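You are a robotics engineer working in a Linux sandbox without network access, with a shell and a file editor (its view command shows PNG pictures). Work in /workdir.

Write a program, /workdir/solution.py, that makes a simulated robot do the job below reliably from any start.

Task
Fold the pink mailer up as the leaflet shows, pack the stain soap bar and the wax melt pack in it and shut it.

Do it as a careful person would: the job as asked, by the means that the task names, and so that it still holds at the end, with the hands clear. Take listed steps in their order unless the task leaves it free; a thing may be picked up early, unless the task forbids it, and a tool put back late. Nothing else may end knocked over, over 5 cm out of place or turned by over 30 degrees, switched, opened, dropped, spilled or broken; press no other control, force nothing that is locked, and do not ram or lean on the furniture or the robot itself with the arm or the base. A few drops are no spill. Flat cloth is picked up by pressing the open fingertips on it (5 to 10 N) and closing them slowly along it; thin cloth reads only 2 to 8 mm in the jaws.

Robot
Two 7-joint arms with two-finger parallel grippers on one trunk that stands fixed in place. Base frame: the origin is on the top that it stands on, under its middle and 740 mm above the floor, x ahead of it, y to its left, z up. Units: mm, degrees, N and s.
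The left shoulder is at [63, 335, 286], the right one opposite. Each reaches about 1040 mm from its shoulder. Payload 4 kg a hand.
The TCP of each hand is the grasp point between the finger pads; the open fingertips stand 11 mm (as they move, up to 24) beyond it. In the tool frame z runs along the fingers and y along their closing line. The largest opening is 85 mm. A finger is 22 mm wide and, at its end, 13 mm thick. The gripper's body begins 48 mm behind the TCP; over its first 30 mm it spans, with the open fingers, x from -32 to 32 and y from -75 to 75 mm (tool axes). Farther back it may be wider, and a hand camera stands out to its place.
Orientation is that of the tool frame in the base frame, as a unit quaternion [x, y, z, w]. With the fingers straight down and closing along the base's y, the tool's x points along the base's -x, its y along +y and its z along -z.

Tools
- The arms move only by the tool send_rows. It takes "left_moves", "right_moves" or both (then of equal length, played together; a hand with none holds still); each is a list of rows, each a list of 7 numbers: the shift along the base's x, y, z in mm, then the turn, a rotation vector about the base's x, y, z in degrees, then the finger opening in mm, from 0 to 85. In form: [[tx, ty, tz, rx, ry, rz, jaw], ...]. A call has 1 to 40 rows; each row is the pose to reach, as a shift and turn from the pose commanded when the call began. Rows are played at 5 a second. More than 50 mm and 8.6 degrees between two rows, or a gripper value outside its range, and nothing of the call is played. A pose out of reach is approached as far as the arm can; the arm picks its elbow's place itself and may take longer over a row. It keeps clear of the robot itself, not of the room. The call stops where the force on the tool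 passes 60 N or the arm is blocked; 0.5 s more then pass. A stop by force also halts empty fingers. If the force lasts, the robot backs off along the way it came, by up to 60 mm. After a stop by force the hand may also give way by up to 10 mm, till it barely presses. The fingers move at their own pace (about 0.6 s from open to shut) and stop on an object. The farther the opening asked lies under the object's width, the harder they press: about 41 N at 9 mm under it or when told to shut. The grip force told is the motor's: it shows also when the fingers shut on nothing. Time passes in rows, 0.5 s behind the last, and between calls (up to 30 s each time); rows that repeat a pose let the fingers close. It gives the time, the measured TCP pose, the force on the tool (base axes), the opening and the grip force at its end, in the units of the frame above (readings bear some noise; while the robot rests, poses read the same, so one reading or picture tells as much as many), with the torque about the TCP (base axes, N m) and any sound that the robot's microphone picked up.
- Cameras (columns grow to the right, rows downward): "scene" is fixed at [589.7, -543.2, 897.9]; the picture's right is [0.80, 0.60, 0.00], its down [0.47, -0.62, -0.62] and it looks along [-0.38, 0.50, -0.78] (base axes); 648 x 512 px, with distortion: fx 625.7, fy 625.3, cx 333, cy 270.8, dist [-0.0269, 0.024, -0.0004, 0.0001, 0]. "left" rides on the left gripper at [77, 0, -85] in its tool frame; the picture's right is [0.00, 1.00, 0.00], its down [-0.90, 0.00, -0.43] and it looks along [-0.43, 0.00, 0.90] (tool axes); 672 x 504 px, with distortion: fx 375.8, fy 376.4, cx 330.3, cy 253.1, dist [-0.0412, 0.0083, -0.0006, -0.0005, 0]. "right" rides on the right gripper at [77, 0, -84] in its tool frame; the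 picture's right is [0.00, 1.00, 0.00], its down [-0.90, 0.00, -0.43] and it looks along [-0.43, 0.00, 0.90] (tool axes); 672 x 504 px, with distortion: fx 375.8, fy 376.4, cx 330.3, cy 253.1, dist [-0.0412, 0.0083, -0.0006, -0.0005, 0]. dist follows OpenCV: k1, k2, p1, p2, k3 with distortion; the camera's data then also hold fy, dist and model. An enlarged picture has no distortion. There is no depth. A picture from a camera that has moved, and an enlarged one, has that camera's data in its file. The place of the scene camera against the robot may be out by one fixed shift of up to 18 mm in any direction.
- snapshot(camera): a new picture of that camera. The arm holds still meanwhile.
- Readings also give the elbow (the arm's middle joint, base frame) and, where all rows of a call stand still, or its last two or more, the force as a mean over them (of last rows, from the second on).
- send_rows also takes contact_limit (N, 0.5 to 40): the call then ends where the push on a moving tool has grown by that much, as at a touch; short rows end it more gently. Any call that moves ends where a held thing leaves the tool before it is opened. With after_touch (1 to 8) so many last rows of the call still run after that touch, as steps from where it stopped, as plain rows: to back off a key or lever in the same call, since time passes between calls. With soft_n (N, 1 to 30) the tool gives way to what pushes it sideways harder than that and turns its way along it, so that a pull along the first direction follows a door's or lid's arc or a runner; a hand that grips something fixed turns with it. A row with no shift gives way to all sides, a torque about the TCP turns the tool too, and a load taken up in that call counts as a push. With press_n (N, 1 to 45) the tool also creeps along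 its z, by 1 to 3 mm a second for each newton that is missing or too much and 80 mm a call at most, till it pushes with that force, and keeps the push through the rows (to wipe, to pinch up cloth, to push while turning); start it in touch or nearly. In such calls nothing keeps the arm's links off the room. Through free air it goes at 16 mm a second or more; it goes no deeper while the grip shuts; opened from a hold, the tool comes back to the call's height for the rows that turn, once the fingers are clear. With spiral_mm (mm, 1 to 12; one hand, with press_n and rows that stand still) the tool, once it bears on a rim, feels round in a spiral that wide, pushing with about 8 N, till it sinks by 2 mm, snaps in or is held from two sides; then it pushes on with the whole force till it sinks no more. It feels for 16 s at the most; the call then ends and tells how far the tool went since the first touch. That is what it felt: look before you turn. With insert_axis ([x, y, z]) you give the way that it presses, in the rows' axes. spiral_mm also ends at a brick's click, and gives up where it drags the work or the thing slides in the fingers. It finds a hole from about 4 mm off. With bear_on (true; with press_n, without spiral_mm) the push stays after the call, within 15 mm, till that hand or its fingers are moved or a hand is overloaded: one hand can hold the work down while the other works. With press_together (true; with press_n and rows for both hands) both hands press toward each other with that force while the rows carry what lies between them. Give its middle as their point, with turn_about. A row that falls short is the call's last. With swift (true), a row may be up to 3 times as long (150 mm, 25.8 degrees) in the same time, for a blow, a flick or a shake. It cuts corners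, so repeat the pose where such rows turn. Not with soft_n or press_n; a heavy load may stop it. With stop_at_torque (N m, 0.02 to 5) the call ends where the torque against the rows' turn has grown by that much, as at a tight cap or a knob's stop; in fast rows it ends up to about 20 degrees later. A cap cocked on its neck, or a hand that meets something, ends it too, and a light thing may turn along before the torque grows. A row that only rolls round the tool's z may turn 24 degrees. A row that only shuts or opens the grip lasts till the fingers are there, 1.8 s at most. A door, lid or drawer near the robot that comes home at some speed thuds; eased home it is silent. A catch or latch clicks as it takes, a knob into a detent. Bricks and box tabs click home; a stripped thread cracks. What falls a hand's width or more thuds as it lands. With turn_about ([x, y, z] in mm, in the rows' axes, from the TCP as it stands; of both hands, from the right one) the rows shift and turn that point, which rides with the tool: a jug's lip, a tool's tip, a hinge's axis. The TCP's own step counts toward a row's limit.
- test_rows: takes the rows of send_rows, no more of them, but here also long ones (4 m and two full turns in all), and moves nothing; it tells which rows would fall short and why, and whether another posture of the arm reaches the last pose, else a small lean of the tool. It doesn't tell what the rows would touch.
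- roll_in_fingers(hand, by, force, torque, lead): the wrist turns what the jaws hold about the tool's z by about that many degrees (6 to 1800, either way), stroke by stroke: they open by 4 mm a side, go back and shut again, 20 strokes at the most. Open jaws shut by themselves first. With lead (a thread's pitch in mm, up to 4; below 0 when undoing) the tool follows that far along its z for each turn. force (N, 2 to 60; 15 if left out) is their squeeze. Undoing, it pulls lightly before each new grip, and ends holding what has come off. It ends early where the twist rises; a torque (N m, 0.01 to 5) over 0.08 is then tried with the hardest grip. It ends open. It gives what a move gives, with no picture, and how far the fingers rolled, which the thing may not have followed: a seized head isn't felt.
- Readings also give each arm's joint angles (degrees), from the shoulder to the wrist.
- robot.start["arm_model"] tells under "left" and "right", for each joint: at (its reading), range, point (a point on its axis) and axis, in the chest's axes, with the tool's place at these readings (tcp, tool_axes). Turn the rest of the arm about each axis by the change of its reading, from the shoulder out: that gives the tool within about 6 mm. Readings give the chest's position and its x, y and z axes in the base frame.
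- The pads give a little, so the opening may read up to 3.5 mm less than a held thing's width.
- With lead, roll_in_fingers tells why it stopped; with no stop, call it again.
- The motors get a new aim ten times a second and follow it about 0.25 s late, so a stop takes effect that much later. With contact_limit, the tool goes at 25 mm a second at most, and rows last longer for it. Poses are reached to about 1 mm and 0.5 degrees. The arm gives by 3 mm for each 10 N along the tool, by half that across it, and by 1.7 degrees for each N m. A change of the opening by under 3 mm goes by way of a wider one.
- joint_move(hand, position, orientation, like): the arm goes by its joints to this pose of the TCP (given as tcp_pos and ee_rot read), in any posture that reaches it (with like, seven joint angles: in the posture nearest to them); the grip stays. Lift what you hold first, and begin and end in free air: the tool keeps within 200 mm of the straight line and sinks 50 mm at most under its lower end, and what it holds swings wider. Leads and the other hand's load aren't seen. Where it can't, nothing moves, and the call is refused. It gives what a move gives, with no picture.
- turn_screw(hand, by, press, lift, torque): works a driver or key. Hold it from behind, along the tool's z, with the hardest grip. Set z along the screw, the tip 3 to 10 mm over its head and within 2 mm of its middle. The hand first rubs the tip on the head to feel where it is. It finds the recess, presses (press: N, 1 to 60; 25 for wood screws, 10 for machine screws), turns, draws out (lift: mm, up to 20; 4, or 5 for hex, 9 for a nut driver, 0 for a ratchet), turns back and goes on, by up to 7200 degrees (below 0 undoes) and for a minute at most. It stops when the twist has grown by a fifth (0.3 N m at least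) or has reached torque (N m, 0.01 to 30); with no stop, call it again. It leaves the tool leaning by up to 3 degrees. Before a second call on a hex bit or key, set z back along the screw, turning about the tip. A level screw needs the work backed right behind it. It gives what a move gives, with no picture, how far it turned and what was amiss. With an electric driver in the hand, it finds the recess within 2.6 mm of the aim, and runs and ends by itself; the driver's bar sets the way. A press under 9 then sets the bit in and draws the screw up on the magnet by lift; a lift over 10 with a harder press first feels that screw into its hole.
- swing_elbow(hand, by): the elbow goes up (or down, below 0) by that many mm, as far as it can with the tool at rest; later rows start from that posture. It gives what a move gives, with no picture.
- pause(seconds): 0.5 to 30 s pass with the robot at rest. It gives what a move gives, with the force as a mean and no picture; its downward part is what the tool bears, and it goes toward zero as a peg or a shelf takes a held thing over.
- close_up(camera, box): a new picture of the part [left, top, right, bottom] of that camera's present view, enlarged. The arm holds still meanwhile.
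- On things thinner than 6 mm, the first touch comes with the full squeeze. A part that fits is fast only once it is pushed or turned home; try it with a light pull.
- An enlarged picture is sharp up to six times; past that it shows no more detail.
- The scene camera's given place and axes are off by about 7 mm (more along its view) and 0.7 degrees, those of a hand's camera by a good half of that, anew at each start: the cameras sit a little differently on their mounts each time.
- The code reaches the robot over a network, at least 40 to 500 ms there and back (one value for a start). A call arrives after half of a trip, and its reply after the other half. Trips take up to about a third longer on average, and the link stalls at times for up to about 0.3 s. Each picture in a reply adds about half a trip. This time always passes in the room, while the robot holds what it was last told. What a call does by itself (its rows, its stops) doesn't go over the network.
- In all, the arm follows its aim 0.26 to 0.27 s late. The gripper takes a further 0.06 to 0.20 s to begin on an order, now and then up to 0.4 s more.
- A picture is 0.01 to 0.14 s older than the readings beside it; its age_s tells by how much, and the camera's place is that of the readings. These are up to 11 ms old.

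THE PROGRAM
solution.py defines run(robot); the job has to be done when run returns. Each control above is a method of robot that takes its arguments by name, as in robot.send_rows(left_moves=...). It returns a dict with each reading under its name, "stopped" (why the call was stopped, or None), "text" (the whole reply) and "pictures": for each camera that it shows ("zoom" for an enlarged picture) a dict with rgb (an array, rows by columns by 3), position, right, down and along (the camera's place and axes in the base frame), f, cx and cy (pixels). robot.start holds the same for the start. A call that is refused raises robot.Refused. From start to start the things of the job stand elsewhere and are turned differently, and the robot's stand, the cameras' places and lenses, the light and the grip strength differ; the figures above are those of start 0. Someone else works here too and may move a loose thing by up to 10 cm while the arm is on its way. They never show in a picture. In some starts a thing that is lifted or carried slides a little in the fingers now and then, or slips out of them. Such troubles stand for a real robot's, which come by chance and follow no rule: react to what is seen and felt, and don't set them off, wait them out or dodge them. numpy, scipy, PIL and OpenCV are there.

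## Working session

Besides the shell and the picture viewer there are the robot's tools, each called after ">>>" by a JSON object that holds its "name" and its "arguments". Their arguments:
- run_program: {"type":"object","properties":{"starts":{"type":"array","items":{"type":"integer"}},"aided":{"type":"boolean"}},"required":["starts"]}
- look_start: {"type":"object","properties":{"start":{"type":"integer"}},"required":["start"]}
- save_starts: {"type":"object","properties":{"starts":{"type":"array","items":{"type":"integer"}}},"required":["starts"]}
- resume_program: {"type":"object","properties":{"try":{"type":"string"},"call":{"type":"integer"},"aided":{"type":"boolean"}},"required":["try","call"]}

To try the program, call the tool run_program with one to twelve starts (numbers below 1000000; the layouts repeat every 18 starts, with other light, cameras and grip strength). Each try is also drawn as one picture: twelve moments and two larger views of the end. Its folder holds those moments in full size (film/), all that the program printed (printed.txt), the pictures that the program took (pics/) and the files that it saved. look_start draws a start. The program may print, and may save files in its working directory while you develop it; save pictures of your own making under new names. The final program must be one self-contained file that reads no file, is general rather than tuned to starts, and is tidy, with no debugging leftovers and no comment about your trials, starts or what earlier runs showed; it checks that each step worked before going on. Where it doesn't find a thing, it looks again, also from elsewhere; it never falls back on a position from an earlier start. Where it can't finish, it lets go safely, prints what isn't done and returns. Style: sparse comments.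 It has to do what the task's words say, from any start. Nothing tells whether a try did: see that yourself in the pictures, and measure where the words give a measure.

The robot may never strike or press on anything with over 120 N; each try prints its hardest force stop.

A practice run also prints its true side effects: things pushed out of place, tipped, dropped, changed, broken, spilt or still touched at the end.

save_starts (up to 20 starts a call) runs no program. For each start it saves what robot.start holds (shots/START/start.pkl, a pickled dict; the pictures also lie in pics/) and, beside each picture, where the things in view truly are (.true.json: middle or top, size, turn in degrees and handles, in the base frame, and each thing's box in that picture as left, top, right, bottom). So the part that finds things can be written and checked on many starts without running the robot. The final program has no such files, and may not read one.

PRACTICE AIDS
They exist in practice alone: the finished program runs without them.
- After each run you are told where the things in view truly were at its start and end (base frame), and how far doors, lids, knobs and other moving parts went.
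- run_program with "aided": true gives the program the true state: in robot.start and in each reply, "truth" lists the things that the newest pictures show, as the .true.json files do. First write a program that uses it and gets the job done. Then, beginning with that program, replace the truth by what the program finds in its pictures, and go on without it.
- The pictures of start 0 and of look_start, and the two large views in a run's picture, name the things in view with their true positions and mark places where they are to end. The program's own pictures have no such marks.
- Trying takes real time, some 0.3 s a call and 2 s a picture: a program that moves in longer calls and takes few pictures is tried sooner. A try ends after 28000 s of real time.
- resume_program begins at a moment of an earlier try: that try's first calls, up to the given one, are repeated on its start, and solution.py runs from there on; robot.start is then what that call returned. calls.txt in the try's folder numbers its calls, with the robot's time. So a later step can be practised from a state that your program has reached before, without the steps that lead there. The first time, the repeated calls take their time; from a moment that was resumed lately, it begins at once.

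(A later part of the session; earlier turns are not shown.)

```bash
cd /workdir && cat src/a_core.py src/c_plan.py
```

```text
"""Folds the pink mailer, packs the soap bar and the wax melts in it and shuts it."""
import re
from contextlib import suppress
from functools import cache
from itertools import product

import cv2
import numpy as np
from scipy import ndimage
from scipy.spatial import cKDTree
from scipy.spatial.transform import Rotation

HANDS = ("left", "right")
SIGN, OTHER = {"left": 1, "right": -1}, {"left": "right", "right": "left"}
SHOULDER = {h: np.array([62.0, 332.0 * SIGN[h], 286.0]) for h in HANDS}
UPPER_ARM, FOREARM, HAND = 420.8, 314.4, 309.5
NEAREST, FARTHEST = 245, 710
UP = np.array([0.0, 0.0, 1.0])


class Failed(Exception):
    pass


def require(condition, otherwise):
    if not condition:
        raise Failed(otherwise)


# ---------------------------------------------------------------- geometry
# A pose is (position, rotation, opening). Most functions also take arrays of them.

def wrap(a):
    return (a + 180.0) % 360.0 - 180.0


def cos(a):
    return np.cos(np.radians(a))


def sin(a):
    return np.sin(np.radians(a))


def acos(x):
    return np.degrees(np.arccos(np.clip(x, -1, 1)))


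def norm(v):
    return np.linalg.norm(v, axis=-1)


def vec(*parts):
    return np.stack(np.broadcast_arrays(*parts), -1).astype(float)


def bearing(v):
    v = np.asarray(v)
    return np.degrees(np.arctan2(v[..., 1], v[..., 0]))


def apply(R, v):
    return np.einsum("...ij,...j->...i", R, v)


def inverse(R):
    return np.swapaxes(R, -1, -2)


def turn(vector):
    v = np.radians(vector)
    K, half_turns = np.cross(np.eye(3), v[..., None, :]), norm(v)[..., None, None] / np.pi
    return np.eye(3) + np.sinc(half_turns) * K + np.sinc(half_turns / 2) ** 2 / 2 * K @ K


def turn_of(matrix):
    return Rotation.from_matrix(matrix).as_rotvec(degrees=True)


def rotz(a):
    return turn(vec(0, 0, a))


def tip_depth(jaw):
    """How far the fingertips stand beyond the TCP at this opening."""
    return 11 + 0.942 * (np.sqrt(57.15 ** 2 - (jaw / 2 - 5) ** 2) - 43.13)


def orient(heading, lean=(0, 0)):
    """A hand pointing down, its camera toward heading, its wrist leaning by lean (degrees along x and y)."""
    return turn(vec(-lean[1], lean[0], 0)) @ rotz(heading) @ np.diag([1.0, -1.0, -1.0])


def heading_and_lean(R):
    up = -R[:, 2]
    lean = up[:2] * acos(up[2]) / max(norm(up[:2]), 1e-9)
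    return -bearing(orient(0, lean).T @ R[:, 0]), lean


def tip(x, y, z, heading=-90, lean=(0, 0), jaw=0, shift=(0, 0)):
    """The pose that puts the middle between the fingertips, or the spot shift away from it, at this point."""
    spot = apply(turn(vec(-lean[1], lean[0], 0)), vec(*shift, -tip_depth(jaw)))
    p, R = np.broadcast_arrays((vec(x, y, z) - spot)[..., None], orient(heading, lean))
    return p[..., 0], R, jaw


def raised(pose, by):
    return pose[0] + vec(0, 0, by), pose[1], pose[2]


def opened(pose, jaw):
    return pose[0], pose[1], jaw


def swung(pose, point, vector):
    R = turn(vector)
    return point + apply(R, pose[0] - point), R @ pose[1], pose[2]


def stacked(poses):
    return tuple(np.array(part, float) for part in zip(*poses))


def unstacked(poses):
    return list(zip(poses[0], poses[1], np.broadcast_to(poses[2], len(poses[0]))))


def columns(points):
    """The coordinates of many points one by one, each with a further axis to spread along."""
    return np.moveaxis(np.asarray(points, float), -1, 0)[..., None]


def grid(*ranges):
    return np.array(list(product(*ranges)), float)


def search(cost, starts, spread, rounds=12, count=60, tries=1):
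    """A point where cost, which takes many points at once, is low, and its cost. It sets out from the best of the starts."""
    def descend(best, least):
        for scale in np.geomspace(1, 0.08, rounds):
            steps = scale * np.asarray(spread) * chance.normal(size=(count, len(best))) * (chance.random((count, len(best))) < share)
            steps = np.cumsum(steps[np.argsort(cost(best + steps))[:4]], 0)
            costs = cost(best + steps)
            if costs.min() < least:
                best, least = best + steps[costs.argmin()], costs.min()
        return best, least

    chance, starts = np.random.default_rng(0), np.atleast_2d(starts).astype(float)
    share = max(0.3, 2 / max(np.count_nonzero(spread), 1))
    firsts = np.concatenate([cost(starts[k:k + 200]) for k in range(0, len(starts), 200)])
    return min((descend(starts[k], firsts[k]) for k in firsts.argsort()[:tries]), key=lambda found: found[1])


class Frame:
    """A place on the table. For the mailer u runs along its floor and v toward its lid."""

    def __init__(self, x, y, yaw):
        self.origin, self.yaw, self.axes = vec(x, y, 0), yaw, rotz(yaw)

    def world(self, points):
        return apply(self.axes, points) + self.origin

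    def local(self, points):
        return apply(inverse(self.axes), points - self.origin)

    def place(self, pose, side=1):
        """A pose given in this frame, in the base frame; side -1 mirrors it from +u to -u."""
        return self.world(pose[0] * [side, 1, 1]), self.axes * [side, 1, 1] @ pose[1] * [1, side, 1], pose[2]

    def seen_from(self, pose, side=1):
        return self.local(pose[0]) * [side, 1, 1], inverse(self.axes * [side, 1, 1]) @ pose[1] * [1, side, 1], pose[2]


# ---------------------------------------------------------------- the robot's body
# Bodies are covered with balls: (centres, radii).

def wrist(hand, pose):
    return pose[0] - HAND * pose[1][..., 2] - SHOULDER[hand]


def posture(hand, pose):
    """The joint angles of this pose with the elbow straight up."""
    def corner(a, b, c):
        return acos((a * a + b * b - c * c) / (2 * a * b))

    w, s = wrist(hand, pose), SIGN[hand]
    q2, q4 = acos(w[..., 2] / norm(w)) - corner(UPPER_ARM, norm(w), FOREARM), 180 - corner(UPPER_ARM, FOREARM, norm(w))
    M = inverse(rotz(bearing(w)) @ turn(vec(0, q2 + q4, 0))) @ pose[1]
    way = np.where(M[..., 0, 2] > -np.abs(M[..., 1, 2]), 1, -1)
    q5, q6 = bearing(way[..., None] * M[..., 2]), way * acos(M[..., 2, 2])
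    q7 = bearing(-apply(inverse(rotz(q5) @ turn(vec(0, q6, 0))), M[..., 0]))
    return vec(-s * bearing(w), q2, 0, q4, s * q5, q6, s * q7)


def pose_at(hand, q, jaw):
    p, R = SHOULDER[hand], np.eye(3)
    for length, roll, bend in ((UPPER_ARM, -q[..., 0], q[..., 1]), (FOREARM, q[..., 2], q[..., 3]), (HAND, q[..., 4], q[..., 5])):
        R = R @ rotz(SIGN[hand] * roll) @ turn(vec(0, bend, 0))
        p = p + length * R[..., 2]
    return p, R @ rotz(180 + SIGN[hand] * q[..., 6]), jaw


def drifted(hand, q, poses):
    """The joint angles along these poses. The robot turns its joints as little as it can, which lets the elbow drift aside."""
    joints = []
    for p, R, _ in poses:
        for _ in range(2):
            places, axes, _ = pose_at(hand, q + np.eye(8, 7, -1) / 10, 0)
            errors = np.c_[p - places, turn_of(R @ inverse(axes))]
            q = q + np.clip(np.linalg.lstsq(10 * (errors[0] - errors[1:]).T, errors[0], 1e-4)[0], -20, 20)
        joints.append(q)
    return np.array(joints)


def rod(a, b, radius, count):
    a, b = np.asarray(a, float)[..., None, :], np.asarray(b, float)[..., None, :]
    return a + (b - a) * np.linspace(0, 1, count)[:, None], np.full(count, float(radius))


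def joined(*bodies):
    return np.concatenate([body[0] for body in bodies], -2), np.concatenate([body[1] for body in bodies])


def hand_balls(pose):
    p, R, jaw = pose
    depth = tip_depth(jaw)
    balls = [(0, s * y, z, r) for s in (1, -1)
             for y, z, r in ((jaw / 2 + 6, depth - 10, 13), (jaw / 2 + 12, depth - 38, 20), (jaw / 6 + 42, -60, 26))]
    balls += [(0, 0, -85, 48), (-45, 0, -96, 28), (77, 0, -87, 28), (63, 25, -137, 28), (63, -25, -137, 28)]
    balls += [(0, 0, z, 48) for z in (-140, -195, -250, -310)]
    centres = np.stack(np.broadcast_arrays(*[vec(*ball[:3]) for ball in balls]), -2)
    return p[..., None, :] + centres @ inverse(R), np.array([ball[3] for ball in balls], float)


def elbow_at(hand, q):
    way, bend = -SIGN[hand] * q[..., 0], q[..., 1]
    return SHOULDER[hand] + UPPER_ARM * vec(sin(bend) * cos(way), sin(bend) * sin(way), cos(bend))


def arm_balls(hand, pose, elbow=None):
    """The hand and its arm, the shoulder last."""
    elbow = elbow_at(hand, posture(hand, pose)) if elbow is None else elbow
    return joined(hand_balls(pose), rod(SHOULDER[hand] + wrist(hand, pose), elbow, 48, 6), rod(elbow, SHOULDER[hand], 50, 8))


STAND = joined(rod((-8, -12, 70), (-180, 5, 800), 22, 26), rod((0, 0, 10), (0, 0, 40), 55, 2), rod((35, -15, 90), (-85, -15, 90), 32, 5),
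               *[rod(SHOULDER[h] * [1, 1, low], SHOULDER[h], radius, 8) for h in HANDS for low, radius in ((0, 50), (0.8, 62))])


def gap(a, b):
    """The least distance between each of the bodies a and the body b."""
    points, least = np.float32(a[0]).reshape(-1, 3), np.full(a[0].shape[:-1], 1e3)
    for radius in np.unique(b[1]):
        distance = cKDTree(b[0][b[1] == radius]).query(points, distance_upper_bound=radius + 120)[0]
        least = np.minimum(least, distance.reshape(least.shape) - radius)
    return (least - a[1]).min(-1)


def between(a, b):
    """The least distance between the bodies a and b, pair by pair."""
    return (norm(a[0][..., None, :] - b[0][..., None, :, :]) - a[1][:, None] - b[1]).min((-1, -2))


def thinned(body, spacing=18):
    """One body made of all the balls of many, without those that nearly coincide."""
    centres, radii = body[0].reshape(-1, 3), np.broadcast_to(body[1], body[0].shape[:-1]).ravel()
    keep = np.unique(np.c_[centres / np.maximum(spacing, radii * 0.6)[:, None], radii].round(), axis=0, return_index=True)[1]
    return centres[keep], radii[keep]


def leaning(pose, way, distance):
    """The pose, leaning by up to five degrees about its fingertips so that the wrist goes this far this way."""
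    along = pose[1][..., 2]
    axis = np.cross(way / norm(way)[..., None], along) + 1e-9
    angle = np.clip(np.degrees(distance / (HAND + 20) / norm(axis)), -5, 5)
    return swung(pose, pose[0] + along * tip_depth(np.asarray(pose[2]))[..., None], axis * (angle / norm(axis))[..., None])


def reachable(hand, pose):
    w = wrist(hand, pose)
    return leaning(pose, w, np.clip(norm(w), NEAREST, FARTHEST) - norm(w))


def leeway(hand, pose):
    """Roughly how many mm this pose lies within what the arm can reach."""
    d, q = norm(wrist(hand, pose)), np.abs(posture(hand, pose))
    d = np.minimum(d - NEAREST, FARTHEST - d)
    return np.minimum.reduce([13 + d / 2, 13 + 3 * d, 2 * (160 - q[..., 0]), 2 * (172 - q[..., 6]), 3 * (116 - q[..., 5])])


# ---------------------------------------------------------------- moving

class Arms:
    """Moves of the two hands through poses in the base frame."""

    def __init__(self, robot):
        self.robot, self.state = robot, robot.start
        self.aim = {h: opened(self.pose(h), float(round(self.pose(h)[2]))) for h in HANDS}
        self.heard, self.barred = "", {}

    def call(self, name, **args):
        reply = getattr(self.robot, name)(**args)
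        if "left_tcp_pos" in reply:
            self.state = reply
        self.heard += " ".join(re.findall(r"heard:.*", reply["text"]))
        return reply

    def pose(self, hand):
        R = Rotation.from_quat(self.state[hand + "_ee_rot"]).as_matrix()
        return np.array(self.state[hand + "_tcp_pos"], float), R, float(np.clip(self.state[hand + "_grip_width"], 0, 85))

    def force(self, hand):
        return np.array(self.state.get(hand + "_mean force", self.state[hand + "_wrist_force"]), float)

    def rows(self, paths, step, rest=0):
        rows = {}
        for hand, poses in paths.items():
            rows[hand], (p0, R0, _) = [], self.aim[hand]
            for p1, R1, jaw in poses:
                twist = turn_of(R1 @ R0.T)
                n = int(np.ceil(max(norm(p1 - p0) / step, norm(twist) / 8.4, 1) - 1e-6))
                rows[hand] += [(p0 + (p1 - p0) * k / n, turn(twist * k / n) @ R0, jaw) for k in range(1, n + 1)]
                p0, R0 = p1, R1
        count = max(map(len, rows.values())) + rest
        return {h: r + r[-1:] * (count - len(r)) for h, r in rows.items()}

    def relative(self, hand, rows):
        p0, R0, _ = self.aim[hand]
        return [[*map(float, p - p0), *map(float, turn_of(R @ R0.T)), float(jaw)] for p, R, jaw in rows]

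    def go(self, paths, step=25.0, rest=0, carrying=False, **options):
        """Plays the paths (hand: poses); gives why they were cut short, or None. Rows left where an arm met the robot are kept as barred."""
        rows, restarts, self.barred = self.rows(paths, step, rest), 0, {}
        while any(rows.values()):
            reply = self.call("send_rows", **{h + "_moves": self.relative(h, r[:40]) for h, r in rows.items()}, **options)
            short = [float(x) for pair in re.findall(r"short by ([\d.]+) mm and ([\d.]+) deg", reply["text"]) for x in pair]
            met = re.search(r"row (\d+): the arm would meet", reply["text"])
            trouble = reply["stopped"] or ("out of reach" if met or max(short, default=0) > 5 else None)
            for h, r in rows.items():
                astray = norm(self.force(h)) < 3 and norm(self.pose(h)[0] - r[:40][-1][0]) > 7
                unsure = trouble or astray or "press_n" in options or h + " hand out of reach" in reply["text"]
                self.aim[h] = opened(self.pose(h), r[:40][-1][2]) if unsure else r[:40][-1]
            if reply["stopped"]:
                self.aim = {h: opened(self.pose(h), self.aim[h][2]) for h in HANDS}
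            row = re.search(r"stopped in row (\d+)", reply["text"])
            if not trouble:
                rows = self.rows({h: r[40:] for h, r in rows.items()}, step + 1)
            elif row and "left the tool" in reply["text"] and not carrying and restarts < 6:
                # Card that springs away from a finger is reported as a lost hold.
                rows, restarts = self.rows({h: r[int(row[1]) - 1:] for h, r in rows.items()}, step + 1), restarts + 1
            else:
                if met and not reply["stopped"]:
                    self.barred = {h: r[int(met[1]) - 1:] for h, r in rows.items()}
                return trouble
        return None

    def body(self, hand):
        return arm_balls(hand, self.pose(hand), np.array(self.state[hand + "_elbow"], float))

    def joints(self, hand):
        return np.array(self.state[hand + "_joint angles"], float)

    def take_posture(self, hand, joints):
        p, R, _ = self.aim[hand]
        with suppress(self.robot.Refused):
            reply = self.call("joint_move", hand=hand, position=p.tolist(), orientation=Rotation.from_matrix(R).as_quat().tolist(), like=joints.tolist())
            require(not reply["stopped"], f"the {hand} arm was stopped")
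# ---------------------------------------------------------------- planning

CELL, CORNER, CELLS = 12, np.array([-400, -1000, 0]), (125, 167, 70)
NOTHING = np.zeros((0, 3)), np.zeros(0)
< truncated lines 373-453 >
...ne]))) > 0
        solid = np.maximum.accumulate(solid[..., ::-1], -1)[..., ::-1]
        # A sill is too plain to show, so it is allowed for on every wall.
        free = depth_in(free)[..., None] > SILL_DEPTH * (CELL * np.arange(CELLS[2]) > SILL_HEIGHT)
        free |= cover(np.array(list(SHOULDER.values())), 110)[..., None]
        self.field = np.minimum(depth_in(free & ~solid) - 5, stand_field())

    def clearance(self, body):
        cells = np.moveaxis((body[0] - CORNER) / CELL, -1, 0)
        return (ndimage.map_coordinates(self.field, cells, order=1, mode="nearest") - body[1]).min(-1)

    def support(self, points):
        """How far these points lie within the table's edge."""
        return ndimage.map_coordinates(self.edge, columns((points - CORNER) / CELL)[:2], order=1, mode="nearest")[..., 0]


def paced(poses_at, length):
    """The shares of a way that cut it into even rows."""
    t = np.linspace(0, 1, 41)
    p, R, _ = poses_at(t)
    effort = np.r_[0, np.cumsum(np.maximum(norm(np.diff(p, axis=0)) / length, norm(turn_of(R[1:] @ inverse(R[:-1]))) * 5.4 / length) + 1e-6)]
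    return np.interp(np.linspace(0, effort[-1], int(effort[-1]) + 2), effort, t)


class Planner:
    """Finds places for the hands and the mailer, and ways between them, that keep clear of everything."""

    def __init__(self, arms, things):
        self.arms, self.things, self.mailer, self.room = arms, things, things[0], None

    def clearance(self, hand, pose, avoid):
        centres, radii = arm_balls(hand, reachable(hand, pose))
        body = centres[..., :-3, :], radii[:-3]
        return np.minimum(self.room.clearance(body), gap(body, avoid))

    def spare(self, hand, pose, avoid=NOTHING):
        return np.minimum(leeway(hand, pose), self.clearance(hand, pose, avoid))

    def other_arm(self, hand, margin=8):
        centres, radii = self.arms.body(OTHER[hand])
        return centres, radii + margin

    def standing(self, *ignored):
        centres, radii = joined(NOTHING, *[thing.balls() for thing in self.things if thing not in ignored])
        return centres[centres[:, 2] > 8], radii[centres[:, 2] > 8]

    def route(self, hand, goal, height, avoid, load=None):
        """Up to this height or more, round the shoulder with the wrist rolling the way its range allows, and down; and whether that is free."""
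        def parts(pose, q):
            (heading, lean), w, rolled = heading_and_lean(pose[1]), wrist(hand, pose)[:2], -SIGN[hand] * (q[6] + q[4] * cos(q[5]))
            return w, lean, rolled + wrap(heading - bearing(w) - rolled)

        start = self.arms.aim[hand]
        (w0, lean0, roll0), (w1, lean1, roll1) = parts(start, self.arms.joints(hand)), parts(goal, posture(hand, goal))

        def poses(detours, t):
            rise, out_bow, way_bow, out_wave, way_wave, lean_x, lean_y = columns(detours)
            bow, wave = sin(180 * t), sin(360 * t)
            z = np.maximum(start[0][2], height + np.abs(rise)) * (1 - t) + np.maximum(goal[0][2], height + np.abs(rise)) * t
            lean = [a + (b - a) * t + more / 6 * bow for a, b, more in zip(lean0, lean1, (lean_x, lean_y))]
            along = HAND * orient(0, lean)[..., 2]
            nearest = np.sqrt(np.maximum(NEAREST ** 2 - (z - along[..., 2] - SHOULDER[hand][2]) ** 2, 0))
            out = np.maximum(norm(w0) * (1 - t) + norm(w1) * t + out_bow * bow + out_wave * wave, nearest)
            way = bearing(w0) * (1 - t) + bearing(w1) * t + (way_bow * bow + way_wave * wave) / 7
            p = (SHOULDER[hand] + along) * [1, 1, 0] + vec(out * cos(way), out * sin(way), z)
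            return p, orient(way + roll0 + (roll1 - roll0) * t, lean), goal[2]

        def spare(detours, samples=20):
            """What is to spare along the way, and the same less a berth that widens with the distance from its ends."""
            path = poses(detours, np.linspace(0, 1, samples))
            reach, clear = leeway(hand, path), self.clearance(hand, path, avoid)
            if load:
                body = path[0][..., None, :] + held @ inverse(path[1]), np.full(3, 32.0)
                reach, clear = np.minimum(reach, self.room.support(path[0]) - 15), np.minimum(clear, gap(body, avoid))
            berth = np.minimum(np.minimum(*[norm((path[0] - end[0])[..., :2]) for end in (start, goal)]) / 4, 18)
            return np.minimum(reach, clear), np.minimum(reach, clear - berth)

        def cost(detours):
            free, wide = spare(detours)
            return (squeeze(wide) + 10 * squeeze(free, 4)).mean(-1) + (detours ** 2).sum(-1) / 400

        lengthwise = start[1][:, 0] * [1, 1, 0] / norm(start[1][:2, 0]) @ start[1]
        held, detour = tip_depth(50) * UP + np.outer((-28, 0, 28), lengthwise), np.zeros(7)
        ends = spare(detour)[0][[0, -1]]
        wished, needed = np.minimum(np.linspace(*ends, 20) + 20 * sin(np.linspace(0, 180, 20)), 10) - 2, min(*ends, 0)
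        for which, wanted, far in ((1, wished, 160), (0, needed, 280)):
            if (spare(detour)[which] < wanted).any():
                sides = np.array([-1, -0.45, 0, 0.45, 1]) * far
                detour = search(cost, [detour, *grid(sides[2:], sides, sides, *[[0]] * 4)], np.full(7, far / 4), 9, 40)[0]
        path = poses(detour, paced(lambda t: poses(detour, t), 44))
        top = unstacked(reachable(hand, path))
        return [opened(top[0], start[2]), *top[1:], goal], spare(detour, 70)[0].min() > needed - 9

    def cleared_route(self, hand, goal, height, avoid, load, margin):
        """A route that the other hand has left. If that one is hemmed in, this one first draws back to its own side."""
        for hemmed_in in (False, True):
            if hemmed_in:
                self.make_way(hand, self.other_arm(hand), wanted=np.inf, outwards=[3])
            path, free = self.route(hand, goal, height, avoid, load)
            require(free, f"there was no free way for the {hand} hand")
            with suppress(Failed):
                self.make_way(OTHER[hand], thinned(arm_balls(hand, stacked(path))), wanted=16 + margin)
                return path
        raise Failed("the arms were in each other's way")

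    def travel(self, hand, goal, height, load=None, avoid=None, alone=False):
        """alone: the other hand is idle and makes way. Where the robot finds its arms too close, a lower and wider way is tried."""
        avoid = self.standing(load) if avoid is None else avoid
        self.unflip(hand, avoid)
        for height, margin in ((height, 8), (min(height, 60), 25)):
            if alone:
                path = self.cleared_route(hand, goal, height, avoid, load, margin)
            else:
                path, free = self.route(hand, goal, height, joined(avoid, self.other_arm(hand, margin)), load)
                free = free or self.spare(hand, stacked(path[:-1]), joined(avoid, self.other_arm(hand, 0))).min() > -3
                require(free, f"there was no free way for the {hand} hand")
            trouble = self.go({hand: path}, 46, avoid, carrying=bool(load))
            if trouble != "out of reach":
                break
        require(not trouble, f"the {hand} hand did not get to its place ({trouble})")

    def go(self, paths, step=25.0, avoid=None, **options):
        """Plays the paths, tending the elbows, and dodges where the robot is in its own way. avoid is given in free air only."""
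        rows, dodges = self.arms.rows(paths, step), 0
        while any(rows.values()):
            count = min(self.safe_rows(hand, r, avoid) for hand, r in rows.items())
            trouble = self.arms.go({hand: r[:count] for hand, r in rows.items()}, step + 1, **options)
            later = {hand: r[count:] for hand, r in rows.items()}
            if trouble:
                if not self.arms.barred or dodges == 2:
                    return trouble
                dodges += 1
                later = {hand: self.dodged(hand, r + later[hand]) for hand, r in self.arms.barred.items()}
                for hand in HANDS:
                    if norm(self.arms.force(hand)) < 12:
                        self.raise_elbow(hand)
            rows = self.arms.rows(later, step + 1)
        return None

    def safe_rows(self, hand, rows, avoid):
        """How many of these rows can be played before the elbow has to be raised; if that is at once, it is done first."""
        def spare(q):
            centres, radii = arm_balls(hand, poses, elbow_at(hand, q))
            arm = centres[:, -13:-3], radii[-13:-3]
            return np.minimum(self.room.clearance(arm), gap(arm, self.arms.body(OTHER[hand])))

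        def count():
            q = drifted(hand, self.arms.joints(hand), rows)
            astray = (np.abs(q[:, 2]) > 24) & (avoid is not None)
            return np.argmax([*(astray | (spare(q) < wanted)), True])

        poses = stacked(rows)
        wanted = np.minimum(spare(posture(hand, poses)) - 6, 14)
        if safe := count():
            return safe
        self.raise_elbow(hand, avoid)
        return max(count(), 3)

    def dodged(self, hand, rows):
        """These rows, leaning away from the part of the robot that this arm is nearest to."""
        (own, sizes), (centres, radii) = self.arms.body(hand), joined(STAND, self.arms.body(OTHER[hand]))
        offsets = own[6:-8, None] - centres
        away = offsets.reshape(-1, 3)[(norm(offsets) - sizes[6:-8, None] - radii).argmin()]
        return [reachable(hand, leaning(pose, away, 20)) for pose in rows]

    def raise_elbow(self, hand, avoid=None):
        """Takes the arm back to its upright posture: by its joints where the hand is free to swerve, else with the hand at rest."""
        now, upright = self.arms.joints(hand), posture(hand, self.arms.aim[hand])
        if avoid is not None and abs(now[2]) > 6:
            swerve = pose_at(hand, np.linspace(now, upright, 9), self.arms.aim[hand][2])
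            if swerve[0][:, 2].min() > 60 and self.spare(hand, swerve, joined(avoid, self.other_arm(hand))).min() > 6:
                self.arms.take_posture(hand, upright)
        if norm(elbow_at(hand, self.arms.joints(hand)) - elbow_at(hand, upright)) > 40:
            with suppress(self.arms.robot.Refused):
                self.arms.call("swing_elbow", hand=hand, by=300)

    def unflip(self, hand, avoid):
        """A wrist that has come to bend backward is turned round, with the hand in line with the forearm."""
        (p, R, jaw), q = self.arms.aim[hand], self.arms.joints(hand)
        if q[5] < 0 and abs(q[4]) > 90:
            above, way = p + max(150 - p[2], 0) * UP, bearing(wrist(hand, (p, R)))
            poses = np.tile(above, (14, 1)), orient(heading_and_lean(R)[0], np.outer((-cos(way), -sin(way)), range(0, 70, 5))), jaw
            costs = posture(hand, poses)[:, 5] ** 2 + 5 * squeeze(self.spare(hand, poses, joined(avoid, self.other_arm(hand))), 12)
            pose = unstacked(poses)[costs.argmin()]
            require(not self.arms.go({hand: [(above, R, jaw), pose]}), f"the {hand} wrist could not be turned round")
            self.arms.take_posture(hand, posture(hand, pose))

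    def free_pose(self, hand, wish, avoid):
        """An upright pose in free air that keeps wish(x, y, z, heading, roll) low, and its cost."""
        def parts(points):
            way, out, z, roll = np.transpose(points)
            return SHOULDER[hand][0] + out * cos(way), SHOULDER[hand][1] + out * sin(way), z, way + roll, roll

        def cost(points):
            pose = tip(*parts(points)[:4])
            return (3 * squeeze(self.spare(hand, pose, avoid), 35) + 20 * squeeze(posture(hand, pose)[:, 1], 12)
                    + 3 * squeeze(points[:, 2], 150) + wish(*parts(points)))

        starts = grid(range(-120, 121, 20), range(290, 660, 60), (160, 240, 320), (-105, 0, 105))
        best, least = search(cost, starts, (10, 30, 30, 30))
        return tip(*parts(best)[:4]), least

    def make_way(self, hand, body, avoid=None, height=150, wanted=24, outwards=(0.3, 1, 3)):
        """Takes this hand away if it is near this body."""
        def wish(x, y, z, heading, roll):
            return norm(vec(x, y, z) - p) + np.abs(wrap(heading - bearing(R[:, 0]))) - outward * SIGN[hand] * y

        if gap(self.arms.body(hand), body) < wanted:
            (p, R, _), avoid, other = self.arms.aim[hand], self.standing() if avoid is None else avoid, self.other_arm(hand)
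            if self.spare(hand, (np.r_[p[:2], max(p[2], height)], R, 0), other) < 0:
                height = 60
            for outward in outwards:
                goal = self.free_pose(hand, wish, joined(body, self.standing(), other))[0]
                if self.route(hand, goal, height, joined(avoid, other))[1]:
                    break
            self.travel(hand, goal, height, avoid=avoid)

    def crowding(self, places, card, rests, avoid=NOTHING):
        """The cost of card in this shape at these places; rests are its points that must be over the table."""
        frames = Frame(*columns(places))
        body = frames.world(card[0]), card[1] - 5
        return (squeeze(np.minimum(self.room.clearance(body), gap(body, avoid)))
                + squeeze(self.room.support(frames.world(vec(*np.transpose(rests), 0))).min(-1), 35))

    def strain(self, places, hand, poses, hold):
        """The cost of this hand's going through these poses while the other is at hold, with the mailer at these places."""
        frames = Frame(*columns(places))
        poses = {hand: frames.place(stacked(poses), SIGN[hand]), OTHER[hand]: frames.place(hold, -SIGN[hand])}
        arms = [(centres[..., 8:-2:2, :], radii[8:-2:2]) for centres, radii in (arm_balls(h, poses[h]) for h in HANDS)]
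        return (sum(squeeze(self.spare(h, poses[h])) for h in HANDS) + squeeze(between(*arms))).max(-1) + wound(hand, poses[hand])

    def slide(self, hand, grip, start, goal, card, avoid):
        """A way for the mailer from place to place in this grip, given in its frame, and its cost."""
        def places(detours, t):
            way = np.r_[goal[:2] - start[:2], wrap(goal[2] - start[2])] + detours[..., None, :1] * [0, 0, 360]
            bends = detours[..., None, 1:4] * sin(180 * t)[:, None] + detours[..., None, 4:] * sin(360 * t)[:, None]
            return start + way * t[:, None] + bends * [1, 1, 0.3]

        def poses(path):
            return Frame(*columns(path)[..., 0]).place(grip, SIGN[hand])

        def cost(detours):
            path = places(detours, np.linspace(0, 1, 18))
            costs = self.crowding(path, card, [(0, 65)], avoid) + squeeze(self.spare(hand, poses(path)))
            return costs.mean(-1) + costs.max(-1) / 2 + wound(hand, poses(path)) + norm(np.diff(path, axis=-2) * [1, 1, 3]).sum(-1) / 8

        rounds = {0, -np.sign(wrap(goal[2] - start[2])) * (abs(wrap(goal[2] - start[2])) > 90)}
        detour, least = search(cost, grid(rounds, *[(-130, 0, 130)] * 3, *[[0]] * 3), [0] + [50] * 6, 10, 24)
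        return places(detour, paced(lambda t: poses(places(detour, t)), 24)), least
```

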